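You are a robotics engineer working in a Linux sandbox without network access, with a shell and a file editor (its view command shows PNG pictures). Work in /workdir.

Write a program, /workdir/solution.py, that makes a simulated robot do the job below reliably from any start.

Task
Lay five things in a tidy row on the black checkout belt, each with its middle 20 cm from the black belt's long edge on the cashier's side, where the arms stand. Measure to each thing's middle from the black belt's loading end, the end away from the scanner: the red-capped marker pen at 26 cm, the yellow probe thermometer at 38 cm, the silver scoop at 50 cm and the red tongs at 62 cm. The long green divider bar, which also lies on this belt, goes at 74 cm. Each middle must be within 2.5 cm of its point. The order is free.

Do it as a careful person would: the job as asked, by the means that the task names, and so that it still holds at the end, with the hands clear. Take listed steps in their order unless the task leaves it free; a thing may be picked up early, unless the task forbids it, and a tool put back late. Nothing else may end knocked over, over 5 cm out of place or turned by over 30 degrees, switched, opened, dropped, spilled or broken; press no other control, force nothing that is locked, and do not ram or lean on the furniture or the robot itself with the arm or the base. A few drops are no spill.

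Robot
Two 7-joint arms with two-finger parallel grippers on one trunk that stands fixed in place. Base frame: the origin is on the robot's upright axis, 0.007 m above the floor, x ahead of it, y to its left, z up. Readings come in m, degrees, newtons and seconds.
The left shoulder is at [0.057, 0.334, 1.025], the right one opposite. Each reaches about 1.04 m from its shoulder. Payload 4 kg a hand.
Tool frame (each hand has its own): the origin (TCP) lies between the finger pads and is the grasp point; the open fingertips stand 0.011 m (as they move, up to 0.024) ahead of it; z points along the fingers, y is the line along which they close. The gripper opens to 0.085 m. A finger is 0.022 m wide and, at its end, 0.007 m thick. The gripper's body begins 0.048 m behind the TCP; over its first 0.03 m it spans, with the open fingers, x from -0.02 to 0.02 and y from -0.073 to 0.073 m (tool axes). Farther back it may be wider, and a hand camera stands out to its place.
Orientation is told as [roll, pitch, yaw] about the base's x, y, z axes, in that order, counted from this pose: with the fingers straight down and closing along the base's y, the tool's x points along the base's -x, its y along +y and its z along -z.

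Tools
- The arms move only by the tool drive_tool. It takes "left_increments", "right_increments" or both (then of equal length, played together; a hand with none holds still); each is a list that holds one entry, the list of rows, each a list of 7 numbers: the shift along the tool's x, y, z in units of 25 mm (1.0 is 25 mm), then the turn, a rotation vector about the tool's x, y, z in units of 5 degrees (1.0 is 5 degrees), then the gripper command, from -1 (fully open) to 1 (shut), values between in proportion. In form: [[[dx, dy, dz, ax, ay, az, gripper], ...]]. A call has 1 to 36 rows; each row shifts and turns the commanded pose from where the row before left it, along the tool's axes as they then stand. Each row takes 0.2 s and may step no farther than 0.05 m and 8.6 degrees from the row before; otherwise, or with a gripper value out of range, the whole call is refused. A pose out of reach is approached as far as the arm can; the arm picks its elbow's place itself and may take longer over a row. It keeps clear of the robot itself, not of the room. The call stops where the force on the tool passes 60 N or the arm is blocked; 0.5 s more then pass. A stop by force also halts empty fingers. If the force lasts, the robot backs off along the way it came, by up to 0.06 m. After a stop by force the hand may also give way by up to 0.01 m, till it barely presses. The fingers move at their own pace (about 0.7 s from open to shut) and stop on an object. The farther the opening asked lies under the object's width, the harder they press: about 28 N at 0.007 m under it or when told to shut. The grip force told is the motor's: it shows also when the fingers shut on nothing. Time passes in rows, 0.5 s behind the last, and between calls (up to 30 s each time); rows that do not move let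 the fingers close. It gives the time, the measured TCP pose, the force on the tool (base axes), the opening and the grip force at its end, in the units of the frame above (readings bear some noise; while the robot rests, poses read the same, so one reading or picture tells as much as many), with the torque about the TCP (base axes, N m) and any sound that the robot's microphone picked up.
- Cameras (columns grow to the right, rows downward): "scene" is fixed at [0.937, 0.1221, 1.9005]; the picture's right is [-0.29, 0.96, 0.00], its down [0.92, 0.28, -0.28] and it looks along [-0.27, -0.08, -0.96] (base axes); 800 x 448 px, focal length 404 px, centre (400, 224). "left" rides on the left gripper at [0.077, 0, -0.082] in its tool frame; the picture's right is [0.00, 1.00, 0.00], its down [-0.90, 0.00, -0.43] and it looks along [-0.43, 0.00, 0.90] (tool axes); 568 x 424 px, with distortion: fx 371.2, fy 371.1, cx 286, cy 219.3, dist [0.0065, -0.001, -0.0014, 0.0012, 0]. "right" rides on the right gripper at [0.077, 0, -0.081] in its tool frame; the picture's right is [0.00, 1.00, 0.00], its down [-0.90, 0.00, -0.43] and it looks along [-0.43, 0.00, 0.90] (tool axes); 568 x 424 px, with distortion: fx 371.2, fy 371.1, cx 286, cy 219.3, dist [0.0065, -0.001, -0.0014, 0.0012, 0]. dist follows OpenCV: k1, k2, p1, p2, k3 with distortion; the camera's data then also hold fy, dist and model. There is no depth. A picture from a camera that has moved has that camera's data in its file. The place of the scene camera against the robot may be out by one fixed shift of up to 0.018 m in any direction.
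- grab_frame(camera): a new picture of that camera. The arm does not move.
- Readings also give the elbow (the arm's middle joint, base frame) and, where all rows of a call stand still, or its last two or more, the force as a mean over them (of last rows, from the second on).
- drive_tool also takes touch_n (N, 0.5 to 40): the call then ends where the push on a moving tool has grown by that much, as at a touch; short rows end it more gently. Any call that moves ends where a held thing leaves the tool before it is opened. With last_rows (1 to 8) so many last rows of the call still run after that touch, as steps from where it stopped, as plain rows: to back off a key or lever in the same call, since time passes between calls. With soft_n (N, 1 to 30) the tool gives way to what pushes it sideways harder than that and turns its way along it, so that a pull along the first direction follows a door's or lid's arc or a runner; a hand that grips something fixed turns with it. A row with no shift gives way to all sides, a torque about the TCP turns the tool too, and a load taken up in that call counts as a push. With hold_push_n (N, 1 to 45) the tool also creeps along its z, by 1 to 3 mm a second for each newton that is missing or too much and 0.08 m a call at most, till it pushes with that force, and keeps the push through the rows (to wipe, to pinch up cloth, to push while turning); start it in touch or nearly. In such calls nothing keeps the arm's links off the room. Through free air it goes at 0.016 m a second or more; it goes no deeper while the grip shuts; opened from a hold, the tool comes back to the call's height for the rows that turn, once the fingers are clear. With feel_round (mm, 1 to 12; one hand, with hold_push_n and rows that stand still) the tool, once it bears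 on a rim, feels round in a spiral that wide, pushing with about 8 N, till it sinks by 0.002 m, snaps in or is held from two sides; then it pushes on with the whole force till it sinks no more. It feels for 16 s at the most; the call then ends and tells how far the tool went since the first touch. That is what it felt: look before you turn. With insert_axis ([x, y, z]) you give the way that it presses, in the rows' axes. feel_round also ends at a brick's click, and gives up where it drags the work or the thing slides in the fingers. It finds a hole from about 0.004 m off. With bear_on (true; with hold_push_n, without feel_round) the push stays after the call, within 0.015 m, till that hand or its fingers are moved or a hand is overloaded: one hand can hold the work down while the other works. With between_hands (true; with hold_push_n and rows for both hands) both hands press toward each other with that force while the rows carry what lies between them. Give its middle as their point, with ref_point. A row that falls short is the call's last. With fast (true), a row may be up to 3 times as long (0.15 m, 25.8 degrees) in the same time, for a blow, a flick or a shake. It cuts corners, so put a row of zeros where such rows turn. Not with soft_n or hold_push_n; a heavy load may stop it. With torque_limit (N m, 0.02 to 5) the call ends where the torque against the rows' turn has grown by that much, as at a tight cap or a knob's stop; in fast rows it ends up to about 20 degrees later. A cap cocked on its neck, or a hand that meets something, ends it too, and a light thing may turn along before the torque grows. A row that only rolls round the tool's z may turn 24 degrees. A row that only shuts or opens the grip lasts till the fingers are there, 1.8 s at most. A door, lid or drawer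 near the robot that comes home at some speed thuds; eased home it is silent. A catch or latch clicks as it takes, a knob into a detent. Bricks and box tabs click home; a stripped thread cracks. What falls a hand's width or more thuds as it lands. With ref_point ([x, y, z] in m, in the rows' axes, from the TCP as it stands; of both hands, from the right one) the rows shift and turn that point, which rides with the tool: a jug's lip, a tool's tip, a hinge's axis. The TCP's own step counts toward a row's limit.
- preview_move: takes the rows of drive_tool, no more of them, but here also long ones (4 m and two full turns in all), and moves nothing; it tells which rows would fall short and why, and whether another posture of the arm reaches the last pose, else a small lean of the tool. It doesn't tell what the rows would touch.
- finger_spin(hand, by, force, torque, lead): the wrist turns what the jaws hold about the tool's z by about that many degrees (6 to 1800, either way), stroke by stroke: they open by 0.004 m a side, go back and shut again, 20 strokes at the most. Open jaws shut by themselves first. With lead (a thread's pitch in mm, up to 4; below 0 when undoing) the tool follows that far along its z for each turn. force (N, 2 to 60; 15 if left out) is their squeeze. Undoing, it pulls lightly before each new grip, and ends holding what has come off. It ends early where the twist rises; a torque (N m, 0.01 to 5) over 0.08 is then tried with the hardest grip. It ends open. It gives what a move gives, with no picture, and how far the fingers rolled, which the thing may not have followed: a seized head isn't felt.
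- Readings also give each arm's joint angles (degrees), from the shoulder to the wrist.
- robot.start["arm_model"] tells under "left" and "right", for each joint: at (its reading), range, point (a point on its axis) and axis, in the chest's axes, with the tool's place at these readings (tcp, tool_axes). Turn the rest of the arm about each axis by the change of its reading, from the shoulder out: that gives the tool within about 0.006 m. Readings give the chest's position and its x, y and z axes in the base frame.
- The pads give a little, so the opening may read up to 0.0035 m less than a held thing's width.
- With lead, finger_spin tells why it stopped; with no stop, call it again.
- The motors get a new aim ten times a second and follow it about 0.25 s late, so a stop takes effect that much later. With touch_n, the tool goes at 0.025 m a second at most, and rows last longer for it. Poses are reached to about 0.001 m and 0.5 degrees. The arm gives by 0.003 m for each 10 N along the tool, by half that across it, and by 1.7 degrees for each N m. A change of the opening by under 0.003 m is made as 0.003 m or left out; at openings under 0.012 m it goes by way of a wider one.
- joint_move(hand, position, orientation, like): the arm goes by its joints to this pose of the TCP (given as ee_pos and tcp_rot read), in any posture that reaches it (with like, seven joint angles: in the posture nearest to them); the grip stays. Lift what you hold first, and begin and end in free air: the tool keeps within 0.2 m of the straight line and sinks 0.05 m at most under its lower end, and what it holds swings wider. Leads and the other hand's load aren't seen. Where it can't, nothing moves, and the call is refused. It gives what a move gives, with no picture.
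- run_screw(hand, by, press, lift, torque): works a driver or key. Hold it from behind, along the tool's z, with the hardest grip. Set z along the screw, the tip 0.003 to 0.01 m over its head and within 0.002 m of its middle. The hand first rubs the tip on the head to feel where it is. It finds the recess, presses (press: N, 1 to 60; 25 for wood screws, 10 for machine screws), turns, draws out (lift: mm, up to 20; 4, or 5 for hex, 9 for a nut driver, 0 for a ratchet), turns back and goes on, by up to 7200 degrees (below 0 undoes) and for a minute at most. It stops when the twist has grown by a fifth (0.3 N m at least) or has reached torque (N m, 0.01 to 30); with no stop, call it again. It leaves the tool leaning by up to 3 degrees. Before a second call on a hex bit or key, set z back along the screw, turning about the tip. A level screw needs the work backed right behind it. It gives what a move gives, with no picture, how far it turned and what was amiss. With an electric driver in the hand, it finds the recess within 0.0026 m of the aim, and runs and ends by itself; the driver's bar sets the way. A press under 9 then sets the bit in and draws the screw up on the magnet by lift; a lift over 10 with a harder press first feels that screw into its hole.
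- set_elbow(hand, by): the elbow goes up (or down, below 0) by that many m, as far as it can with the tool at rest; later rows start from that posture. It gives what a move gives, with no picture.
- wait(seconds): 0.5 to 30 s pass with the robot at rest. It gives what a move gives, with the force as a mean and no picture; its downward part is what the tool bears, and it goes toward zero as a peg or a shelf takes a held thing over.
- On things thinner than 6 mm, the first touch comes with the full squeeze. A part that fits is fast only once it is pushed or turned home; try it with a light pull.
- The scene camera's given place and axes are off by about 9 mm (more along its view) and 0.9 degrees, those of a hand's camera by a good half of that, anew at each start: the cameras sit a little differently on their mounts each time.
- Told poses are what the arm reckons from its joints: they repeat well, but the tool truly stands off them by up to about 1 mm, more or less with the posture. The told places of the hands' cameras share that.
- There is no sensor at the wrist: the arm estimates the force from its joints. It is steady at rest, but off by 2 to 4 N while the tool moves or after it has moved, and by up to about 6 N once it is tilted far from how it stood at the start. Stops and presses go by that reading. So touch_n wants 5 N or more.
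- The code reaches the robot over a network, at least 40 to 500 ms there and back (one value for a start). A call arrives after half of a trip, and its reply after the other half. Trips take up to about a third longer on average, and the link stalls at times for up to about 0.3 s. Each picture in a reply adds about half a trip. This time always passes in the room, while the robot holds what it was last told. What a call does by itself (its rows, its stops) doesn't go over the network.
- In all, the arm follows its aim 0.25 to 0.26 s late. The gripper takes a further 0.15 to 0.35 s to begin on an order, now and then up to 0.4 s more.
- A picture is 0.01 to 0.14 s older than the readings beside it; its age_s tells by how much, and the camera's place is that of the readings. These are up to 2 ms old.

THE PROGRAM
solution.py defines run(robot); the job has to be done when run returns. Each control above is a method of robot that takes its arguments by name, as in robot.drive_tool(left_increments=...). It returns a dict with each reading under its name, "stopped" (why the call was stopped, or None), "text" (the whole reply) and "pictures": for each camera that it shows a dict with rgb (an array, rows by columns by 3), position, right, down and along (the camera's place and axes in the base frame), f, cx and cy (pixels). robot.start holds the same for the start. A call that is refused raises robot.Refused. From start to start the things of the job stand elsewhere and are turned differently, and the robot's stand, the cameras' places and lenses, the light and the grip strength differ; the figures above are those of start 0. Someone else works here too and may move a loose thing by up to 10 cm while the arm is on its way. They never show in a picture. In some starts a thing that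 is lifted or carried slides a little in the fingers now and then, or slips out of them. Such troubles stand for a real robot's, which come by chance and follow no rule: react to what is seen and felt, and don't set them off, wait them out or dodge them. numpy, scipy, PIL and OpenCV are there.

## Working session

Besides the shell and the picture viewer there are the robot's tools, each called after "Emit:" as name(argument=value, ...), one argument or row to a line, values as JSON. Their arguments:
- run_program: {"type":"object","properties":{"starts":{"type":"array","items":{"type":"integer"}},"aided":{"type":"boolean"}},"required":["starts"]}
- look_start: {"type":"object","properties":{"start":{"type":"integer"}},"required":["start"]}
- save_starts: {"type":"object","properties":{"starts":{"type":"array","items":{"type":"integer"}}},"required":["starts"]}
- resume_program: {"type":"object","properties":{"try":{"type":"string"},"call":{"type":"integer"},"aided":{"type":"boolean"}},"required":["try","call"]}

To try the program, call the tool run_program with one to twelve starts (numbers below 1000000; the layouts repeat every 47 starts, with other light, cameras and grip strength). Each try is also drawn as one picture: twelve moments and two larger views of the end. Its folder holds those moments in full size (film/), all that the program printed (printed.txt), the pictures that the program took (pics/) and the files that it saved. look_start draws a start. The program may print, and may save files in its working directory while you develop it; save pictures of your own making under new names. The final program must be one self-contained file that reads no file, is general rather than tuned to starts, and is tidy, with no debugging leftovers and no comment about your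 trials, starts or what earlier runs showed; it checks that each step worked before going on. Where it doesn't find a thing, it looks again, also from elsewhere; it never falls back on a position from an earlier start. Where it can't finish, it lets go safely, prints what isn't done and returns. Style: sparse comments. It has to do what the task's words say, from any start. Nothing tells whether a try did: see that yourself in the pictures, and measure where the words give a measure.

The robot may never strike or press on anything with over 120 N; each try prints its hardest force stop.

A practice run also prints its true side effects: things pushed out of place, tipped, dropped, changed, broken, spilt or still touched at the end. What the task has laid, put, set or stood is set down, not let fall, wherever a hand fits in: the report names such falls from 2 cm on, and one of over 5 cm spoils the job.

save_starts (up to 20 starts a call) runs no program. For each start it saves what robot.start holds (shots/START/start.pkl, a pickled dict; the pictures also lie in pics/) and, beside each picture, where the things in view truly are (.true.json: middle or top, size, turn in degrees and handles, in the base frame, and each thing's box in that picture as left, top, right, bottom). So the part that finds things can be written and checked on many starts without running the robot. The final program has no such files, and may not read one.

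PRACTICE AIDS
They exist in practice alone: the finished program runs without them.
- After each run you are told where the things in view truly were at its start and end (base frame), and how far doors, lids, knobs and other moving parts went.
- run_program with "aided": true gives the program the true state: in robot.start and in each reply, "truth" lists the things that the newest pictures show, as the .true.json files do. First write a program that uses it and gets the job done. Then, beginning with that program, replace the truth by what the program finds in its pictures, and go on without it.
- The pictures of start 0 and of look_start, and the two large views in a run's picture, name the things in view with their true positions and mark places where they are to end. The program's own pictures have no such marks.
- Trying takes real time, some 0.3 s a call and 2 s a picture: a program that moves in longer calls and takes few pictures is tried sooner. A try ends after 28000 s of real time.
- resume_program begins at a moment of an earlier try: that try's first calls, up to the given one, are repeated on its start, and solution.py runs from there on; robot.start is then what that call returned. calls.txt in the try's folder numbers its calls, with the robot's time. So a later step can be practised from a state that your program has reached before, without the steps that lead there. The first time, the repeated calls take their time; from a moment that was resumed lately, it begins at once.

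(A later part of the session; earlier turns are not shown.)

View /workdir/dev/m0.png

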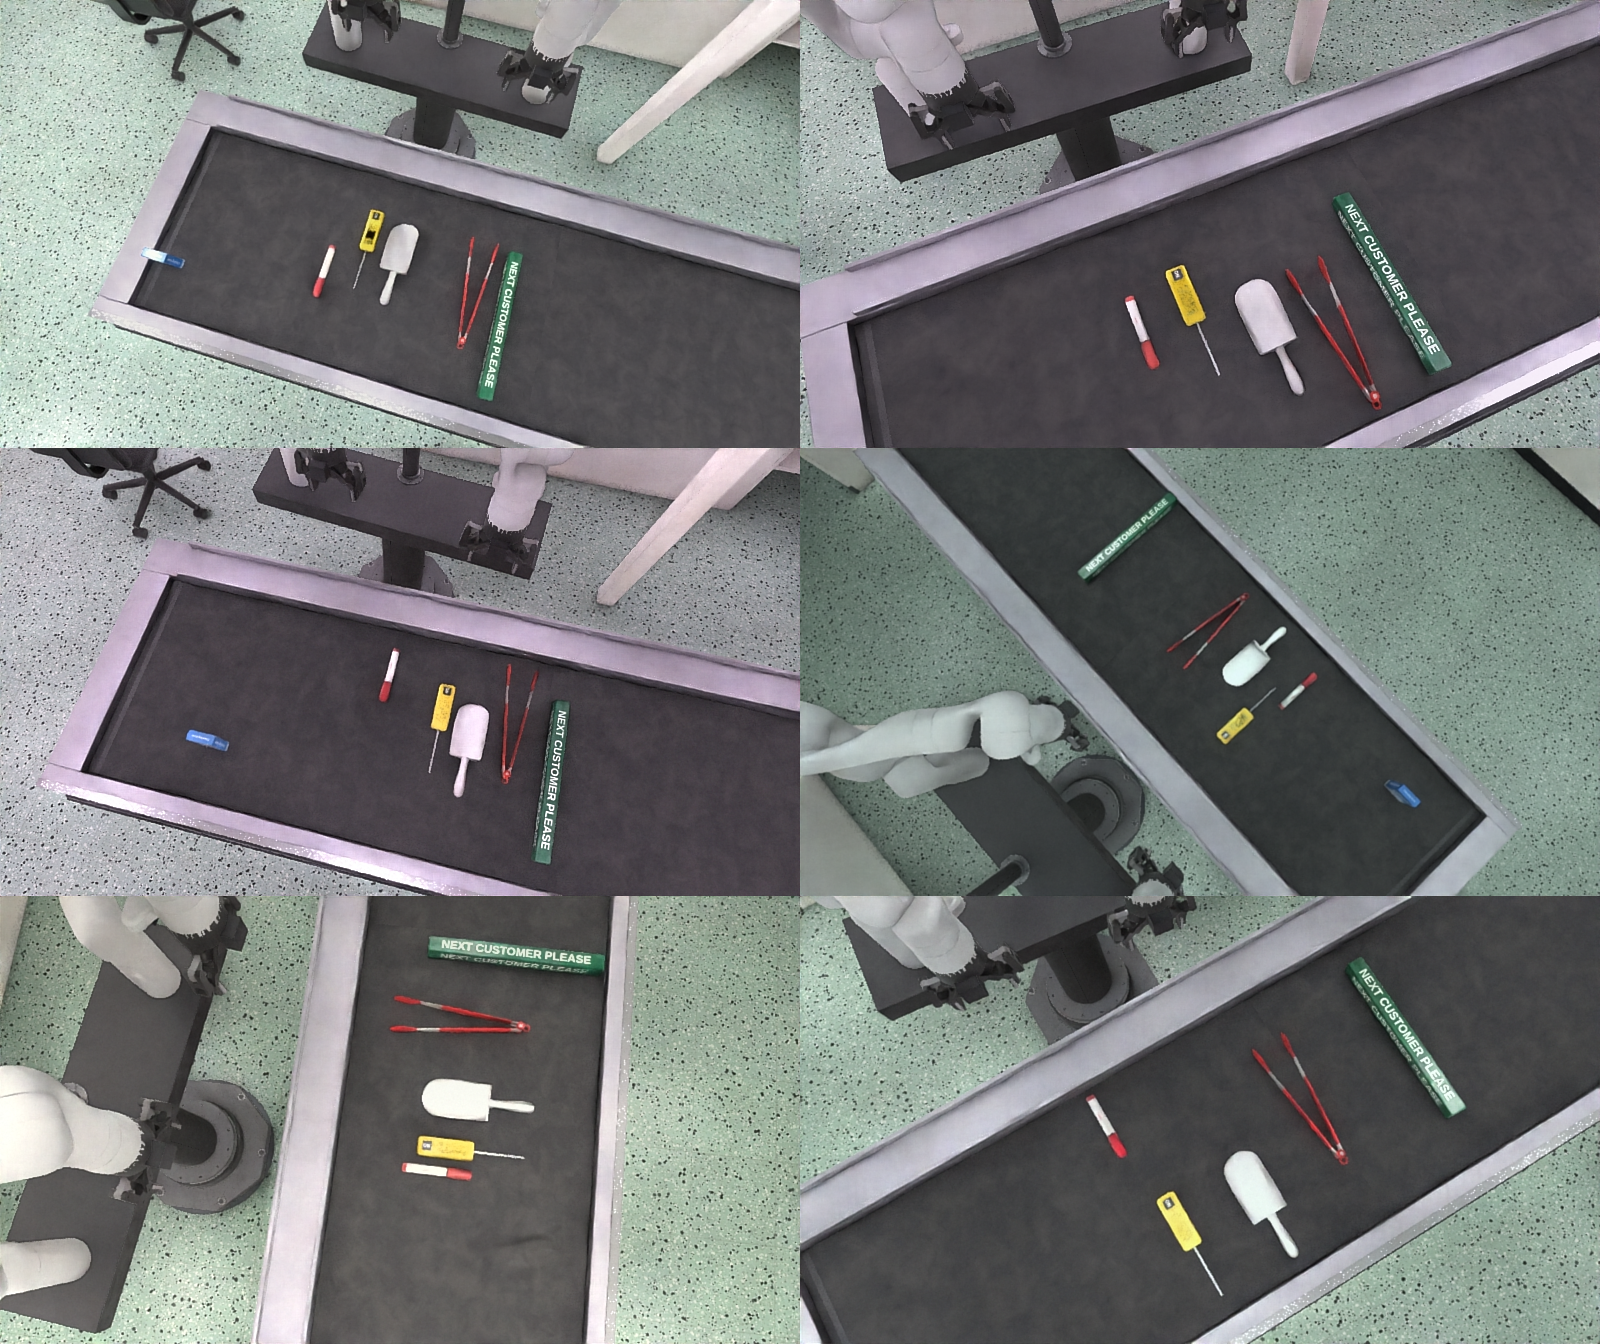

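View /workdir/dev/m6.png

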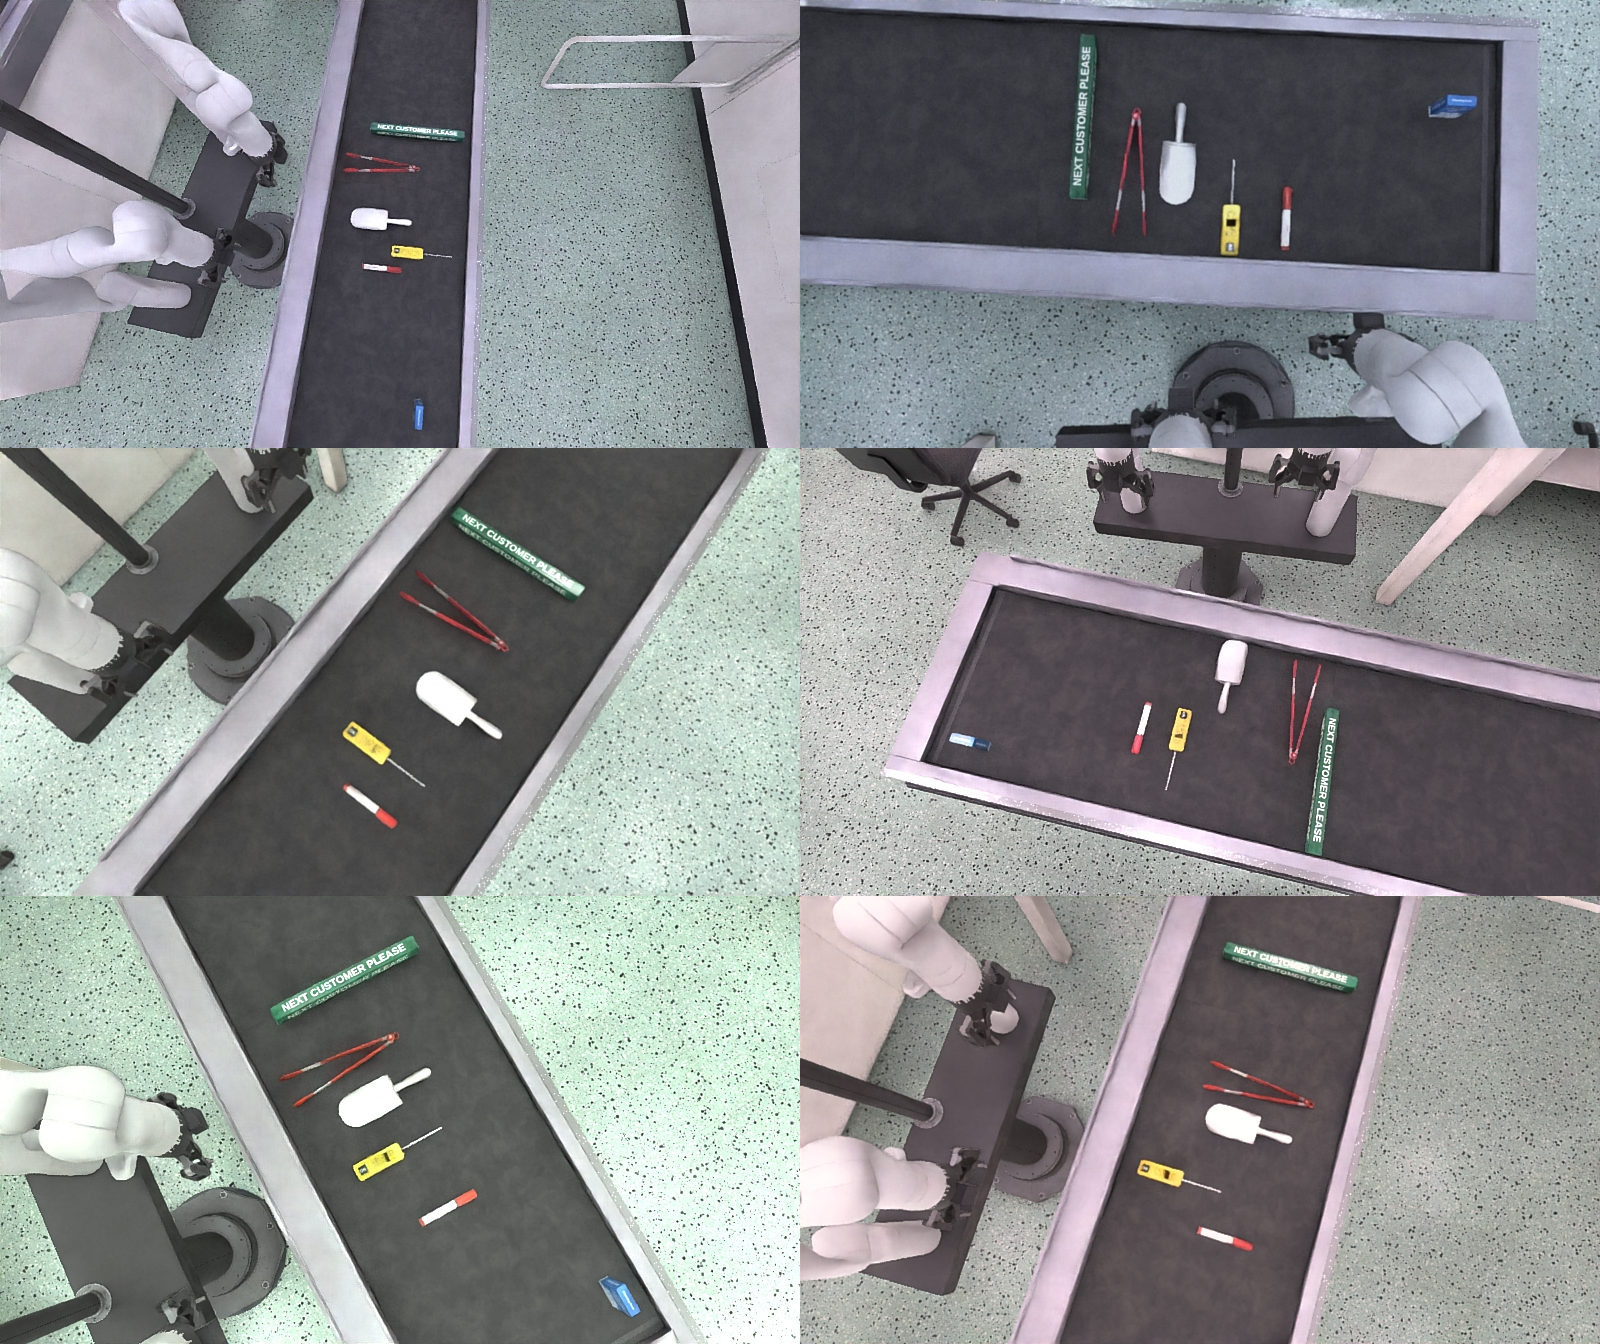

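View /workdir/dev/m12.png

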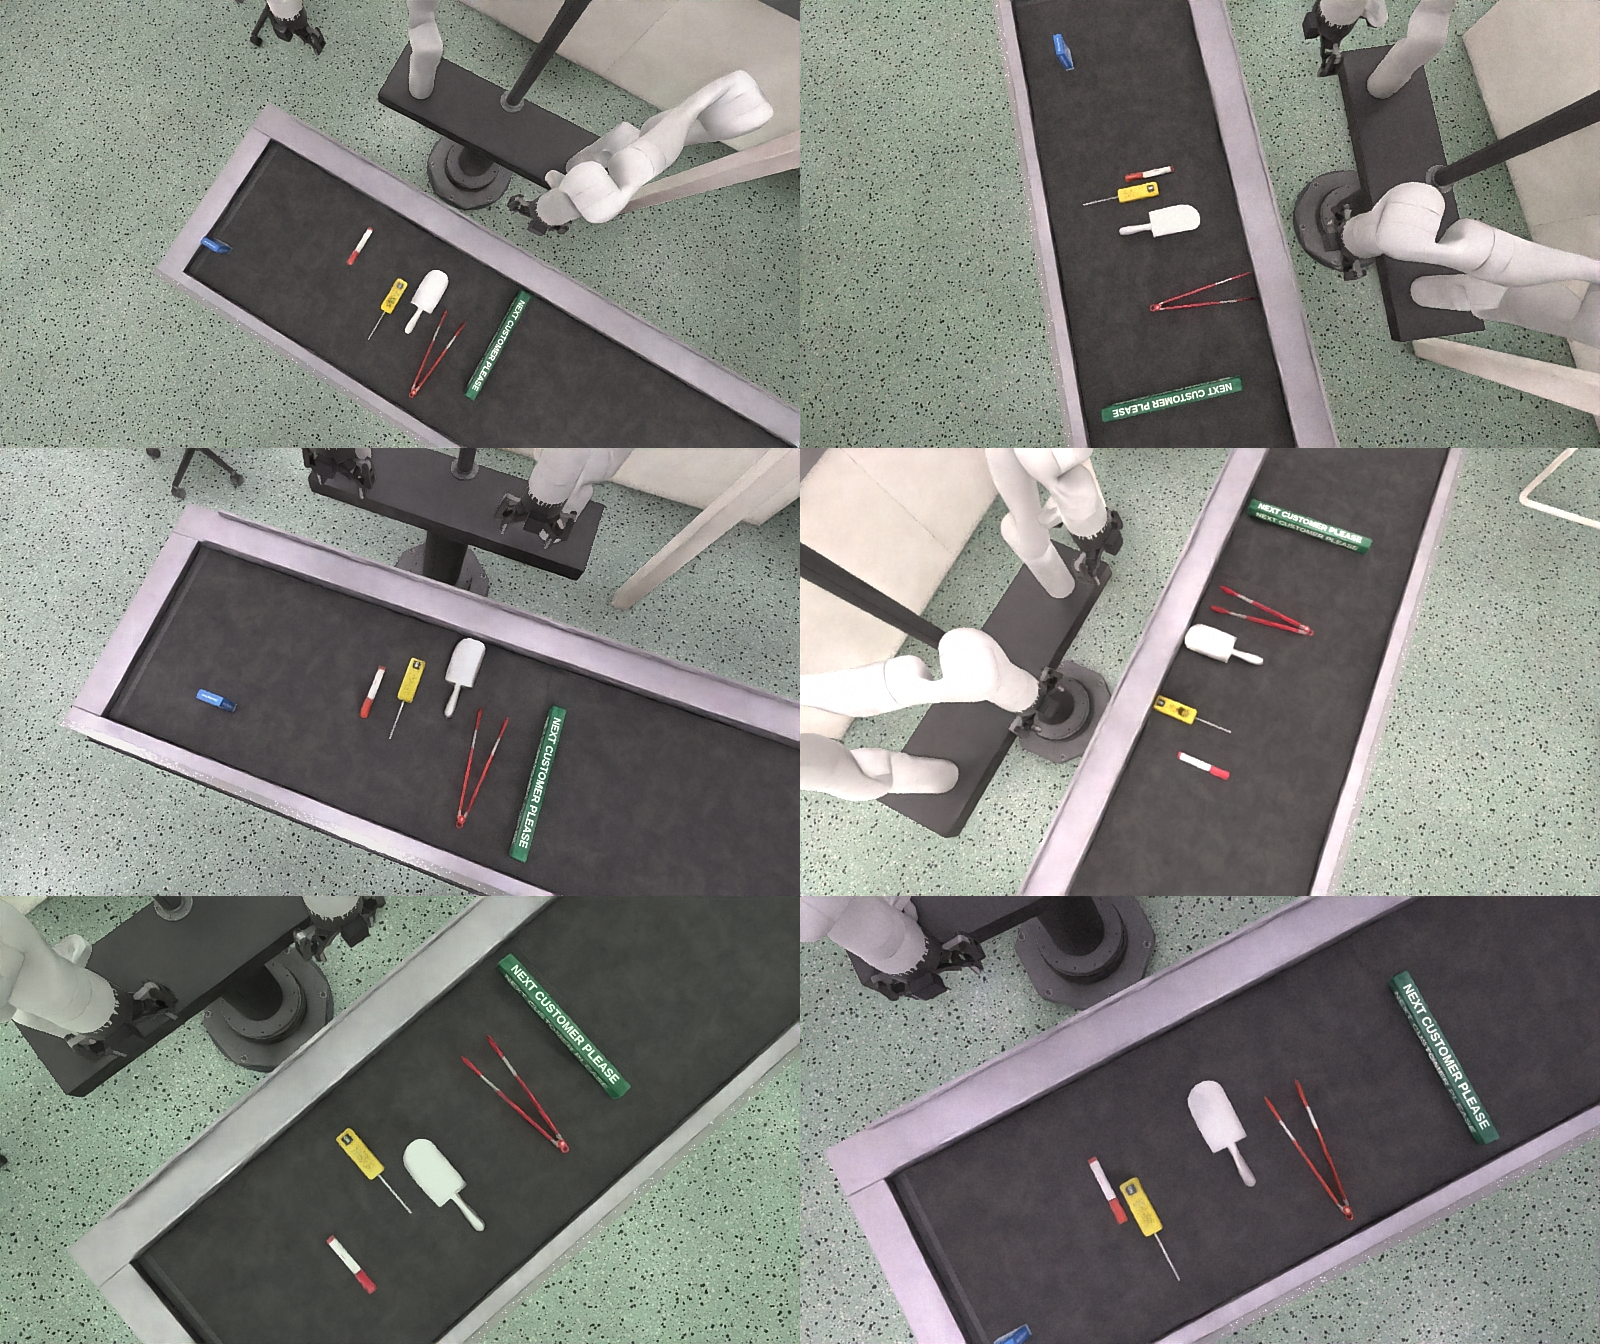

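```bash
cd /workdir; cat > dev/lay.py <<'E'
import json,pickle,numpy as np,cv2
np.set_printoptions(precision=3,suppress=True,linewidth=200)
tiles=[]
for s in range(36):
    t={x['name']:x for x in json.load(open(f'shots/{s}/pics/000_scene.true.json'))['things']}
    d=pickle.load(open(f'shots/{s}/start.pkl','rb'))
    b=t['lane six belt'];a=np.radians(b['yaw']+90);c=np.array(b['top'])
    v=np.array([np.cos(a),np.sin(a),0]);u=np.array([-np.sin(a),np.cos(a),0])
    o=c-0.82*u-0.255*v
    print(s,c,b['yaw']+90,' '.join('%s(%.2f,%.2f)'%(n[:3],(np.array(x['centre'])-o)@u,(np.array(x['centre'])-o)@v) for n,x in t.items() if 'centre' in x and 'key' not in n), d['left_joint angles'][6],d['right_joint angles'][6],np.array(d['left_ee_pos']),np.array(d['right_ee_pos']))
    p=d['pictures']['scene']
    U,V=np.meshgrid(np.arange(-.1,.7,.003),np.arange(.6,-.15,-.003))
    P=o+U[...,None]*u+V[...,None]*v-p['position']
    z=P@p['along'];x=p['cx']+p['f']*(P@p['right'])/z;y=p['cy']+p['f']*(P@p['down'])/z
    im=cv2.remap(p['rgb'][...,::-1].copy(),x.astype('f4'),y.astype('f4'),cv2.INTER_LINEAR)
    cv2.line(im,(33,0),(33,250),(0,255,0));cv2.line(im,(0,200),(267,200),(0,255,0))
    cv2.putText(im,str(s),(40,20),0,.6,(0,255,255),2)
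    tiles.append(im)
cv2.imwrite('dev/o.png',np.vstack([np.hstack(tiles[i:i+6]) for i in range(0,36,6)]))
E
python3 dev/lay.py
```

```text
0 [0.802 0.292 0.878] 2.0 mar(0.43,0.29) pro(0.52,0.21) flo(0.60,0.23) ton(0.79,0.24) div(0.89,0.30) 155.7 145.6 [0.392 0.24  1.172] [ 0.354 -0.129  1.172]
1 [0.808 0.312 0.88 ] 1.0 mar(0.47,0.22) pro(0.57,0.24) flo(0.68,0.32) ton(0.78,0.35) div(0.93,0.30) 154.6 142.7 [0.393 0.237 1.114] [ 0.425 -0.174  1.104]
2 [0.775 0.391 0.88 ] 5.0 mar(0.61,0.12) pro(0.76,0.22) flo(0.82,0.26) ton(0.91,0.17) div(1.02,0.28) -169.0 137.6 [0.436 0.323 1.124] [ 0.373 -0.045  1.123]
3 [0.795 0.056 0.883] -1.0 mar(0.58,0.38) pro(0.62,0.23) flo(0.73,0.36) ton(0.86,0.32) div(1.23,0.33) 141.5 134.3 [0.438 0.141 1.08 ] [ 0.398 -0.23   1.172]
4 [0.798 0.361 0.883] 7.0 mar(0.49,0.20) pro(0.54,0.26) flo(0.63,0.27) ton(0.79,0.21) div(0.95,0.32) 145.7 139.6 [0.392 0.241 1.188] [ 0.371 -0.063  1.152]
5 [0.817 0.125 0.887] 5.0 mar(0.62,0.09) pro(0.66,0.37) flo(0.81,0.37) ton(0.97,0.23) div(1.21,0.23) 139.6 144.2 [0.439 0.139 1.085] [ 0.433 -0.155  1.112]
6 [0.815 0.045 0.882] 6.0 mar(0.69,0.22) pro(0.76,0.35) flo(0.86,0.20) ton(1.06,0.17) div(1.23,0.29) 144.3 148.8 [0.448 0.101 1.126] [ 0.419 -0.189  1.151]
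7 [0.85  0.256 0.877] -5.0 mar(0.46,0.09) pro(0.58,0.11) flo(0.70,0.22) ton(0.78,0.17) div(0.91,0.29) 145.6 145.3 [0.354 0.128 1.198] [ 0.438 -0.139  1.143]
8 [0.833 0.265 0.881] 1.0 mar(0.43,0.27) pro(0.53,0.24) flo(0.71,0.31) ton(0.87,0.17) div(1.10,0.20) 161.7 145.4 [0.39  0.244 1.155] [ 0.429 -0.166  1.147]
9 [0.861 0.166 0.894] -5.0 mar(0.52,0.30) pro(0.62,0.33) flo(0.71,0.11) ton(0.90,0.16) div(1.00,0.32) 149.5 140.9 [0.338 0.166 1.194] [ 0.397 -0.233  1.173]
10 [0.801 0.212 0.884] 2.0 mar(0.44,0.22) pro(0.59,0.19) flo(0.71,0.23) ton(0.81,0.17) div(0.99,0.27) 144.4 145.2 [0.436 0.146 1.122] [ 0.347 -0.145  1.164]
11 [0.823 0.272 0.894] -2.0 mar(0.44,0.30) pro(0.54,0.15) flo(0.71,0.28) ton(0.80,0.27) div(1.16,0.27) 152.1 145.9 [0.323 0.191 1.213] [ 0.353 -0.13   1.158]
12 [0.815 0.161 0.881] -2.0 mar(0.44,0.15) pro(0.61,0.28) flo(0.70,0.20) ton(0.79,0.32) div(0.96,0.19) 150.7 -132.2 [0.431 0.159 1.144] [ 0.297 -0.588  1.149]
13 [0.838 0.099 0.879] 5.0 mar(0.62,0.22) pro(0.67,0.31) flo(0.77,0.22) ton(0.97,0.14) div(1.21,0.28) 150.2 156.9 [0.423 0.178 1.145] [ 0.399 -0.229  1.183]
14 [0.797 0.251 0.878] 1.0 mar(0.59,0.23) pro(0.67,0.21) flo(0.78,0.12) ton(0.87,0.31) div(1.03,0.29) 153.2 145.8 [0.399 0.228 1.146] [ 0.428 -0.169  1.149]
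15 [0.781 0.343 0.892] 3.0 mar(0.48,0.18) pro(0.59,0.11) flo(0.78,0.11) ton(0.90,0.17) div(1.22,0.20) 150.1 137.1 [0.367 0.277 1.189] [ 0.374 -0.038  1.089]
16 [0.783 0.355 0.879] 4.0 mar(0.32,0.29) pro(0.48,0.18) flo(0.56,0.29) ton(0.78,0.25) div(0.95,0.21) 138.0 144.9 [0.412 0.205 1.135] [ 0.356 -0.122  1.159]
17 [0.829 0.32  0.886] 2.0 mar(0.36,0.22) pro(0.40,0.33) flo(0.61,0.23) ton(0.73,0.33) div(1.04,0.29) 152.0 148.7 [0.326 0.187 1.206] [ 0.425 -0.176  1.151]
18 [0.814 0.203 0.891] 2.0 mar(0.36,0.37) pro(0.56,0.36) flo(0.68,0.27) ton(0.77,0.24) div(0.93,0.23) 143.2 148.7 [0.362 0.102 1.177] [ 0.342 -0.157  1.186]
19 [0.842 0.223 0.891] -5.0 mar(0.40,0.08) pro(0.57,0.13) flo(0.65,0.14) ton(0.78,0.30) div(0.88,0.24) 144.5 147.1 [0.422 0.182 1.113] [ 0.425 -0.174  1.125]
20 [0.33  0.808 0.893] 46.0 mar(0.63,0.24) pro(0.76,0.25) flo(0.86,0.15) ton(0.96,0.26) div(1.09,0.28) -152.5 133.7 [0.364 0.478 1.145] [0.376 0.011 1.147]
21 [0.828 0.245 0.883] -5.0 mar(0.65,0.12) pro(0.78,0.30) flo(0.86,0.29) ton(1.00,0.19) div(1.13,0.20) 159.5 141.3 [0.391 0.241 1.139] [ 0.366 -0.086  1.151]
22 [0.839 0.241 0.884] -2.0 mar(0.51,0.11) pro(0.71,0.20) flo(0.80,0.24) ton(0.91,0.25) div(1.09,0.21) 147.0 146.5 [0.419 0.188 1.131] [ 0.425 -0.175  1.138]
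23 [0.769 0.324 0.878] 4.0 mar(0.37,0.17) pro(0.52,0.20) flo(0.64,0.34) ton(0.80,0.18) div(1.13,0.22) 153.0 -134.8 [0.411 0.207 1.171] [ 0.444 -0.608  1.075]
24 [0.817 0.111 0.885] 5.0 mar(0.60,0.39) pro(0.67,0.25) flo(0.78,0.19) ton(0.94,0.29) div(1.19,0.33) 142.4 150.4 [0.364 0.095 1.162] [ 0.414 -0.2    1.161]
25 [0.861 0.15  0.875] -6.0 mar(0.40,0.39) pro(0.59,0.36) flo(0.67,0.25) ton(0.74,0.30) div(1.06,0.30) 142.0 136.2 [0.444 0.121 1.073] [ 0.393 -0.239  1.121]
26 [0.828 0.221 0.886] -3.0 mar(0.42,0.24) pro(0.46,0.29) flo(0.59,0.21) ton(0.74,0.34) div(1.00,0.30) 144.5 -134.2 [0.442 0.126 1.118] [ 0.304 -0.579  1.131]
27 [0.807 0.267 0.883] 4.0 mar(0.39,0.19) pro(0.46,0.24) flo(0.58,0.39) ton(0.76,0.29) div(0.83,0.24) 148.5 -136.5 [0.343 0.155 1.181] [ 0.316 -0.568  1.135]
28 [0.84  0.231 0.877] -5.0 mar(0.48,0.32) pro(0.61,0.32) flo(0.74,0.29) ton(0.83,0.19) div(1.02,0.19) 151.9 142.1 [0.327 0.186 1.191] [ 0.44  -0.135  1.122]
29 [0.798 0.142 0.887] 5.0 mar(0.65,0.18) pro(0.70,0.34) flo(0.79,0.27) ton(0.92,0.15) div(1.04,0.18) 145.0 144.3 [0.354 0.127 1.159] [ 0.412 -0.204  1.132]
30 [0.827 0.206 0.882] -4.0 mar(0.49,0.19) pro(0.67,0.12) flo(0.74,0.22) ton(0.90,0.16) div(1.08,0.32) 149.6 144.3 [0.426 0.173 1.121] [ 0.436 -0.145  1.133]
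31 [0.849 0.238 0.894] -3.0 mar(0.56,0.08) pro(0.67,0.28) flo(0.77,0.36) ton(0.89,0.31) div(0.99,0.23) 152.6 144.4 [0.411 0.206 1.149] [ 0.357 -0.119  1.174]
32 [0.839 0.172 0.89 ] -7.0 mar(0.50,0.28) pro(0.66,0.34) flo(0.76,0.27) ton(0.86,0.35) div(0.98,0.20) 148.5 144.8 [0.342 0.157 1.21 ] [ 0.432 -0.157  1.137]
33 [0.774 0.314 0.89 ] 5.0 mar(0.57,0.20) pro(0.71,0.19) flo(0.80,0.20) ton(0.92,0.15) div(1.00,0.32) 135.5 142.6 [0.361 0.285 1.168] [ 0.362 -0.101  1.155]
34 [ 0.817 -0.191  0.881] 179.0 mar(0.58,0.39) pro(0.63,0.27) flo(0.70,0.30) ton(0.83,0.29) div(1.05,0.29) 151.1 149.2 [0.431 0.161 1.145] [ 0.411 -0.207  1.15 ]
35 [0.417 0.718 0.886] 43.0 mar(0.59,0.08) pro(0.66,0.17) flo(0.82,0.15) ton(0.94,0.30) div(1.12,0.22) -140.1 128.4 [0.359 0.534 1.17 ] [0.37  0.069 1.105]
```

View /workdir/dev/o.png

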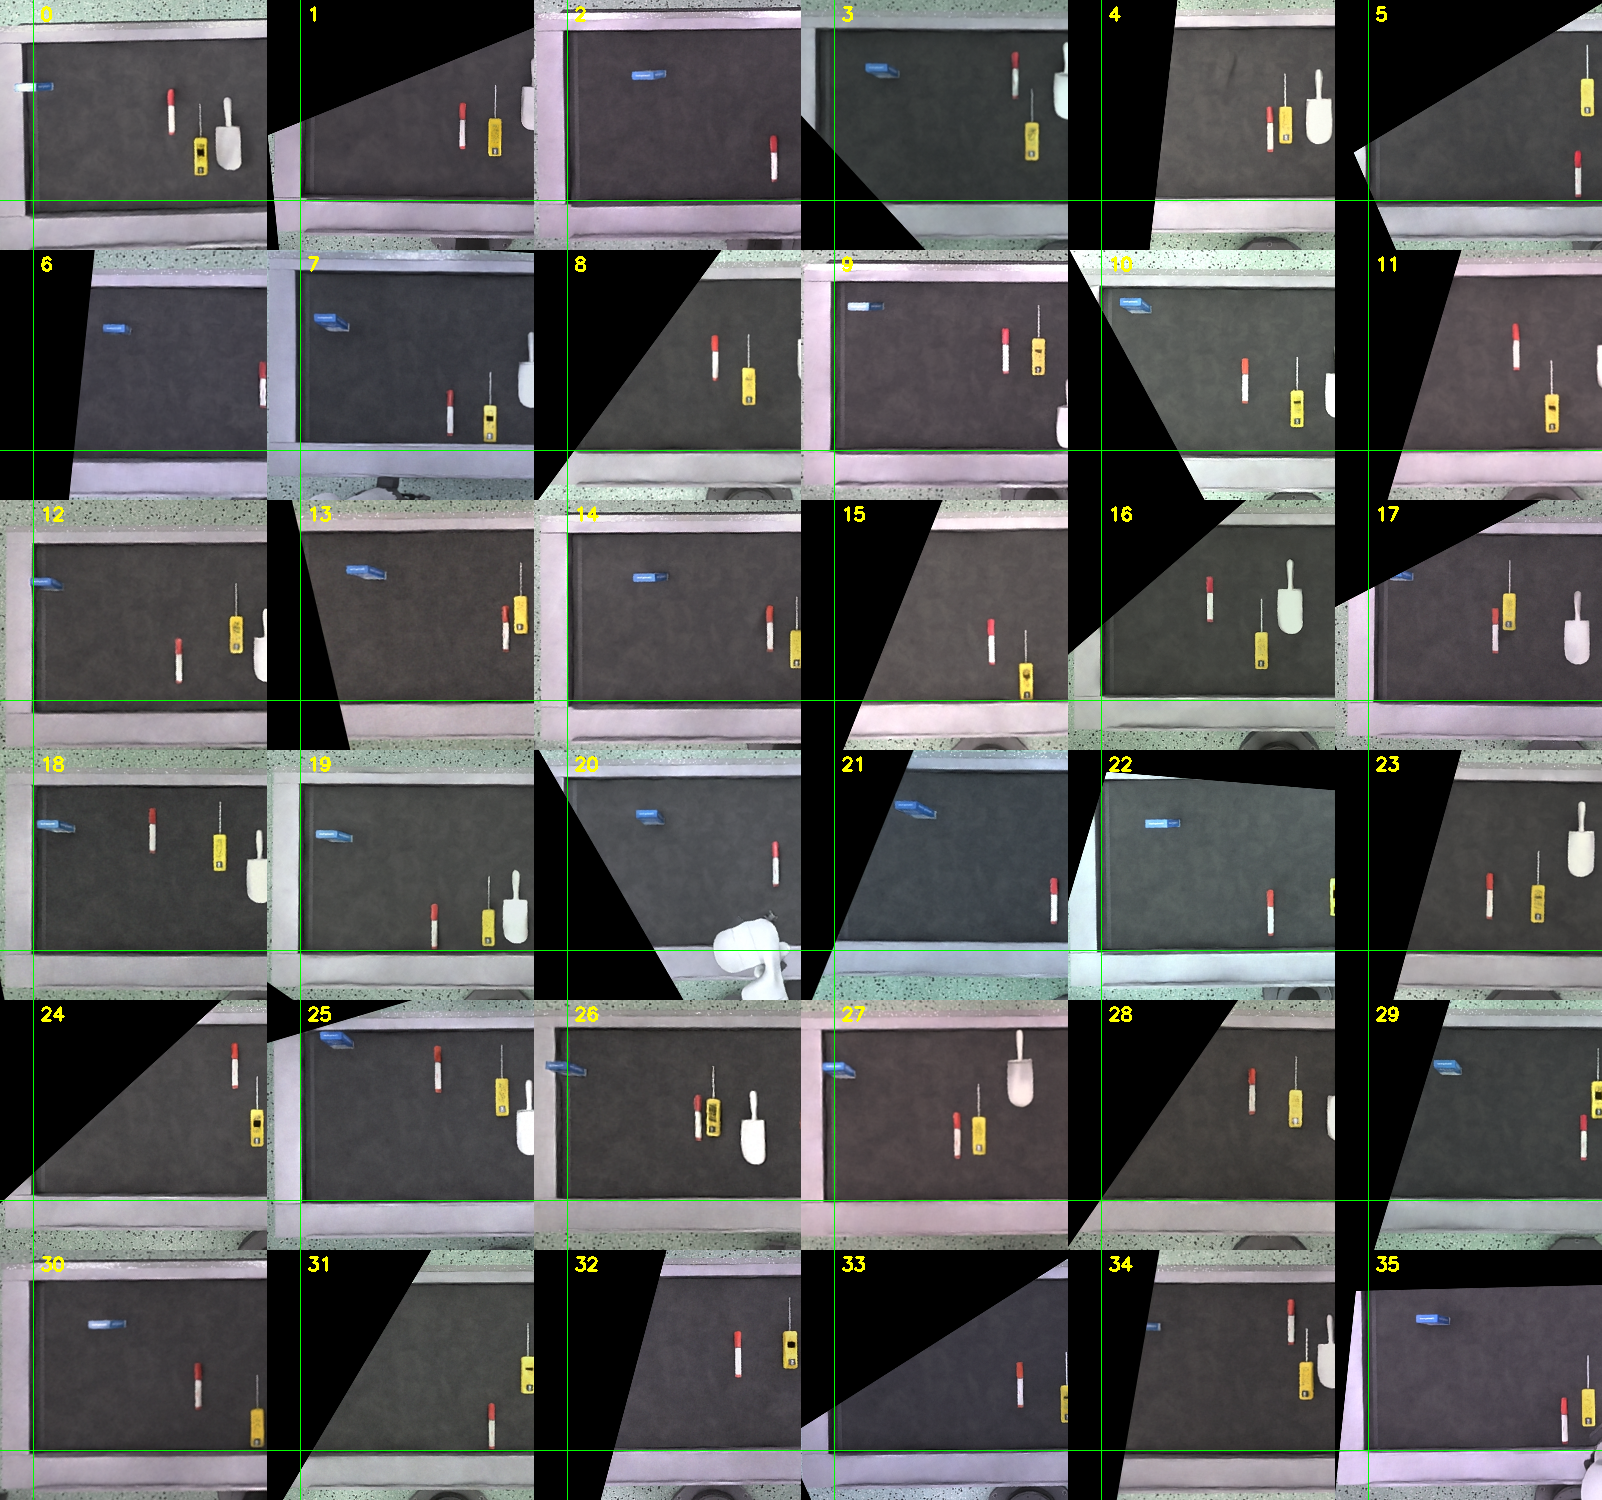

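Emit:
look_start(
  start=34,
)

```text
time_s: 0.0
left_ee_pos: [0.4312, 0.1614, 1.1453]
left_tcp_rot: [-0.1, 0.0, 0.1]
left_contact_force: [0.0, 0.0, 0.0]
left_torque: [0.0, 0.0, 0.0]
left_gripper_width: 0.0853
left_grip_force: 0.0
left_joint angles: [9.9, 14.0, -19.7, 73.0, 4.6, 93.8, 151.1]
left_elbow: [0.1589, 0.3191, 1.4341]
right_ee_pos: [0.4108, -0.2066, 1.1503]
right_tcp_rot: [0.0, 0.0, -0.1]
right_contact_force: [0.0, 0.0, 0.0]
right_torque: [0.0, 0.0, 0.0]
right_gripper_width: 0.0853
right_grip_force: 0.1
right_joint angles: [-21.6, 13.7, -54.0, 77.4, 11.1, 94.4, 149.2]
right_elbow: [0.1451, -0.372, 1.435]
chest position: [-0.0, 0.0, 1.0247]
chest axes: [[1.0, -0.0001, 0.0], [0.0001, 1.0, 0.0], [0.0, 0.0, 1.0]]
pictures: runs/003_start34/pics/000_scene.png, runs/003_start34/pics/000_right.png, runs/003_start34/pics/000_left.png
```

Emit:
look_start(
  start=20,
)

```text
time_s: 0.0
left_ee_pos: [0.3639, 0.4784, 1.1451]
left_tcp_rot: [0.0, 0.0, 0.0]
left_contact_force: [0.0, 0.0, 0.0]
left_torque: [0.0, 0.0, 0.0]
left_gripper_width: 0.0852
left_grip_force: 0.1
left_joint angles: [-8.5, 2.8, 19.1, 85.6, -0.9, 91.7, -152.5]
left_elbow: [0.0819, 0.3391, 1.445]
right_ee_pos: [0.3757, 0.0111, 1.147]
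right_tcp_rot: [0.0, 0.0, 0.0]
right_contact_force: [0.0, 0.0, 0.0]
right_torque: [0.0, 0.0, 0.0]
right_gripper_width: 0.0852
right_grip_force: 0.1
right_joint angles: [48.3, 21.2, 2.2, 61.5, -0.8, 97.2, 133.7]
right_elbow: [0.1651, -0.22, 1.417]
chest position: [-0.0001, -0.0, 1.025]
chest axes: [[1.0, -0.0004, 0.0], [0.0004, 1.0, 0.0], [0.0, 0.0, 1.0]]
pictures: runs/004_start20/pics/000_scene.png, runs/004_start20/pics/000_right.png, runs/004_start20/pics/000_left.png
```

```bash
cd /workdir; python3 -c "
import cv2,numpy as np
r=cv2.imread
cv2.imwrite('dev/o.png',np.vstack([np.hstack([r('runs/003_start34/pics/000_scene.png'),r('runs/004_start20/pics/000_scene.png')]),np.hstack([r('shots/34/pics/000_scene.png'),r('shots/35/pics/000_scene.png')])]))"; cat shots/34/pics/000_scene.true.json; echo; cat shots/34/pics/000_scene.json; echo; cat shots/20/pics/000_scene.true.json; echo; cat shots/35/pics/000_scene.true.json; ls runs/003_start34 runs/003_start34/pics
```

```text
{"time_s": 0.0, "things": [{"name": "marker pen", "centre": [0.685, 0.052, 0.89], "size": [0.135, 0.02, 0.018], "yaw": 179.0, "tilt": 0, "foot_top_z": [0.881, 0.899], "box": [385, 151, 445, 169]}, {"name": "lane six belt", "top": [0.817, -0.191, 0.881], "size": [1.4, 0.44], "yaw": 89.0}, {"name": "probe thermometer", "centre": [0.807, 0.001, 0.891], "size": [0.21, 0.038, 0.02], "yaw": 179.0, "tilt": 0, "foot_top_z": [0.881, 0.901], "box": [420, 179, 513, 203]}, {"name": "flour scoop", "centre": [0.77, -0.072, 0.902], "size": [0.219, 0.075, 0.041], "yaw": 179.0, "tilt": 0, "foot_top_z": [0.881, 0.922], "handles": [[0.704, -0.071, 0.906]], "box": [396, 198, 494, 238]}, {"name": "tongs", "centre": [0.779, -0.196, 0.896], "size": [0.269, 0.045, 0.03], "yaw": -1.0, "tilt": 0, "foot_top_z": [0.881, 0.911],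 "handles": [[0.746, -0.21, 0.896]], "box": [373, 264, 505, 275]}, {"name": "divider bar", "centre": [0.78, -0.418, 0.898], "size": [0.36, 0.034, 0.034], "yaw": 179.0, "tilt": 0, "foot_top_z": [0.881, 0.915], "box": [341, 354, 518, 403]}]}
{"position": [0.7179, -0.3307, 1.9314], "right": [0.9884, 0.152, 0.0], "down": [0.1481, -0.9634, -0.2234], "along": [-0.034, 0.2208, -0.9747], "f": 480.7, "cx": 400.0, "cy": 224.0, "age_s": 0.066}
{"time_s": 0.0, "things": [{"name": "marker pen", "centre": [0.459, 0.669, 0.902], "size": [0.135, 0.02, 0.018], "yaw": 46.0, "tilt": 0, "foot_top_z": [0.893, 0.911], "box": [423, 240, 473, 272]}, {"name": "lane six belt", "top": [0.33, 0.808, 0.893], "size": [1.4, 0.44], "yaw": -44.0}, {"name": "probe thermometer", "centre": [0.368, 0.767, 0.903], "size": [0.21, 0.038, 0.02], "yaw": 46.0, "tilt": 0, "foot_top_z": [0.893, 0.913], "box": [384, 187, 460, 235]}, {"name": "flour scoop", "centre": [0.232, 0.76, 0.914], "size": [0.219, 0.075, 0.041], "yaw": 46.0, "tilt": 0, "foot_top_z": [0.893, 0.934], "handles": [[0.277, 0.808, 0.918]], "box": [329, 171, 409, 224]}, {"name": "tongs", "centre": [0.233, 0.902, 0.908], "size": [0.269, 0.045, 0.03], "yaw": -134.0, "tilt": 0, "foot_top_z": [0.893, 0.923], "handles": [[0.244, 0.935, 0.908]], "box": [344, 109, 435, 175]}, {"name": "divider bar", "centre": [0.149, 1.015, 0.91], "size": [0.36, 0.034, 0.034], "yaw": 46.0, "tilt": 0, "foot_top_z": [0.893, 0.927], "box": [303, 54, 432, 133]}, {"name": "thermometer key", "centre": [0.307, 0.704, 0.917], "handles": [[0.307, 0.704, 0.92]], "moves": "slides", "axis": [0.0, 0.0, -1.0], "now": -0.0, "shut_open": [0.0, 0.004], "box": [389, 220, 398, 229]}]}
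{"time_s": 0.0, "things": [{"name": "marker pen", "centre": [0.443, 0.429, 0.895], "size": [0.135, 0.02, 0.018], "yaw": 43.0, "tilt": 0, "foot_top_z": [0.885, 0.904], "box": [338, 193, 349, 264]}, {"name": "lane six belt", "top": [0.417, 0.718, 0.886], "size": [1.4, 0.44], "yaw": -47.0}, {"name": "probe thermometer", "centre": [0.459, 0.542, 0.895], "size": [0.21, 0.038, 0.02], "yaw": 43.0, "tilt": 0, "foot_top_z": [0.885, 0.905], "box": [371, 219, 391, 330]}, {"name": "flour scoop", "centre": [0.342, 0.646, 0.906], "size": [0.219, 0.075, 0.041], "yaw": 43.0, "tilt": 0, "foot_top_z": [0.885, 0.927], "handles": [[0.389, 0.691, 0.91]], "box": [444, 208, 484, 323]}, {"name": "tongs", "centre": [0.367, 0.832, 0.9], "size": [0.269, 0.045, 0.03], "yaw": -137.0, "tilt": 0, "foot_top_z": [0.885, 0.915], "handles": [[0.38, 0.864, 0.9]], "box": [516, 269, 549, 426]}, {"name": "divider bar", "centre": [0.192, 0.912, 0.902], "size": [0.36, 0.034, 0.034], "yaw": 43.0, "tilt": 0, "foot_top_z": [0.885, 0.919], "box": [606, 203, 645, 401]}, {"name": "thermometer key", "centre": [0.394, 0.484, 0.909], "handles": [[0.394, 0.484, 0.913]], "moves": "slides", "axis": [0.0, 0.0, -1.0], "now": -0.0, "shut_open": [0.0, 0.004], "box": [376, 222, 386, 232]}]}runs/003_start34:
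pics

runs/003_start34/pics:
000_left.json
000_left.png
000_right.json
000_right.png
000_scene.json
000_scene.png
```

View /workdir/dev/o.png

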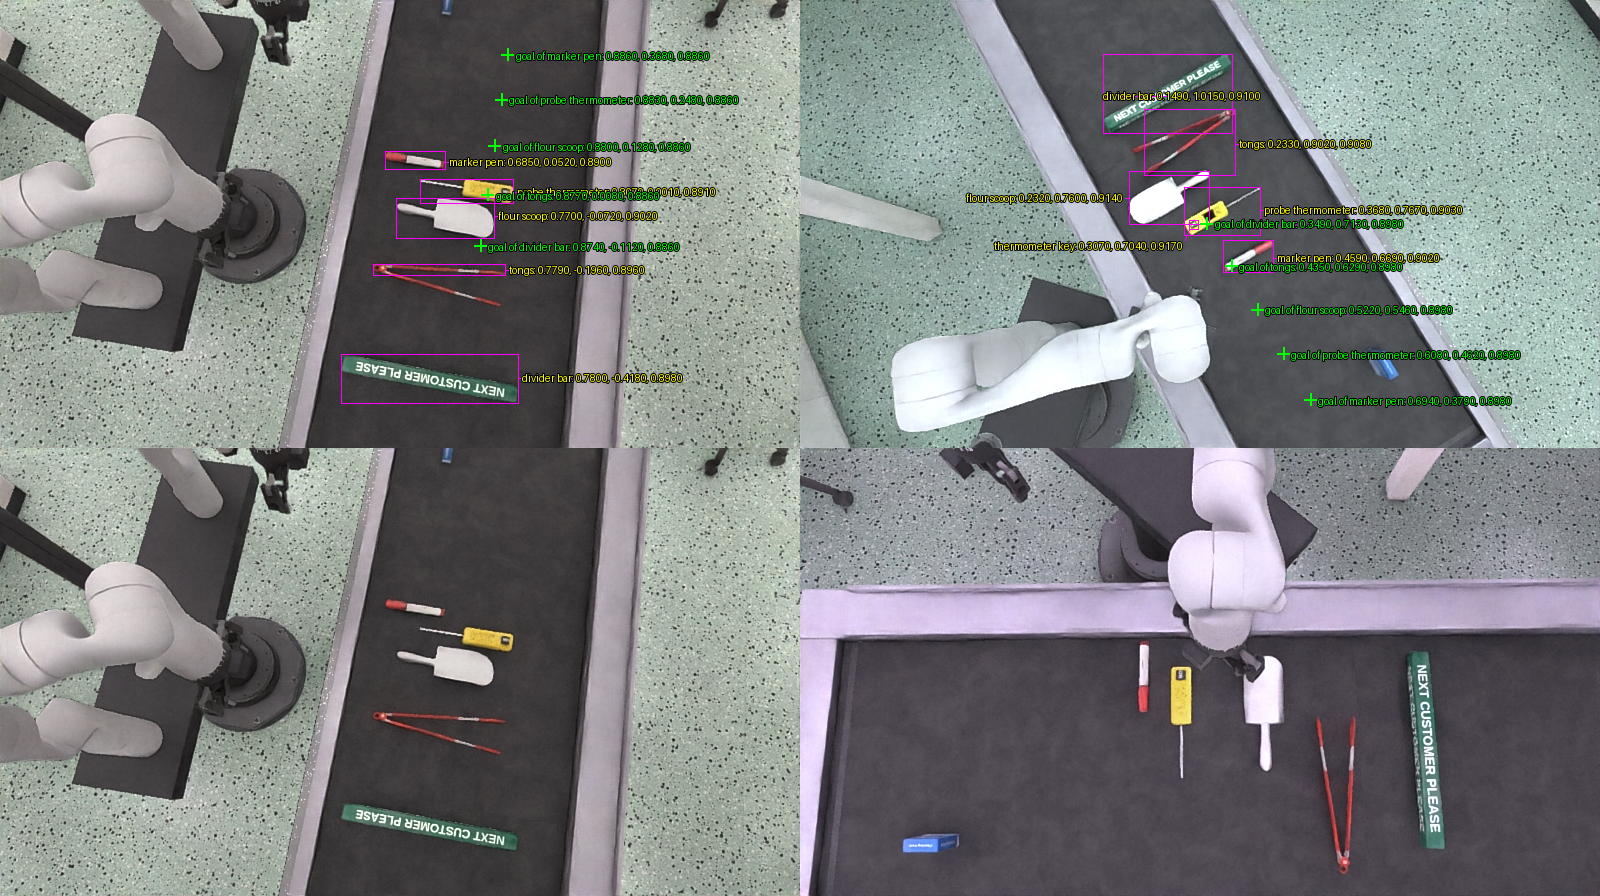

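Emit:
save_starts(
  starts=[36,37,38,39,40,41,42,43,44,45,46,47,67,81,82,128],
)

```text
shots/36: start.pkl, pics/000_scene.true.json, pics/000_right.true.json, pics/000_left.true.json
shots/37: start.pkl, pics/000_scene.true.json, pics/000_right.true.json, pics/000_left.true.json
shots/38: start.pkl, pics/000_scene.true.json, pics/000_right.true.json, pics/000_left.true.json
shots/39: start.pkl, pics/000_scene.true.json, pics/000_right.true.json, pics/000_left.true.json
shots/40: start.pkl, pics/000_scene.true.json, pics/000_right.true.json, pics/000_left.true.json
shots/41: start.pkl, pics/000_scene.true.json, pics/000_right.true.json, pics/000_left.true.json
shots/42: start.pkl, pics/000_scene.true.json, pics/000_right.true.json, pics/000_left.true.json
shots/43: start.pkl, pics/000_scene.true.json, pics/000_right.true.json, pics/000_left.true.json
shots/44: start.pkl, pics/000_scene.true.json, pics/000_right.true.json, pics/000_left.true.json
shots/45: start.pkl, pics/000_scene.true.json, pics/000_right.true.json, pics/000_left.true.json
shots/46: start.pkl, pics/000_scene.true.json, pics/000_right.true.json, pics/000_left.true.json
shots/47: start.pkl, pics/000_scene.true.json, pics/000_right.true.json, pics/000_left.true.json
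shots/67: start.pkl, pics/000_scene.true.json, pics/000_right.true.json, pics/000_left.true.json
shots/81: start.pkl, pics/000_scene.true.json, pics/000_right.true.json, pics/000_left.true.json
shots/82: start.pkl, pics/000_scene.true.json, pics/000_right.true.json, pics/000_left.true.json
shots/128: start.pkl, pics/000_scene.true.json, pics/000_right.true.json, pics/000_left.true.json
```

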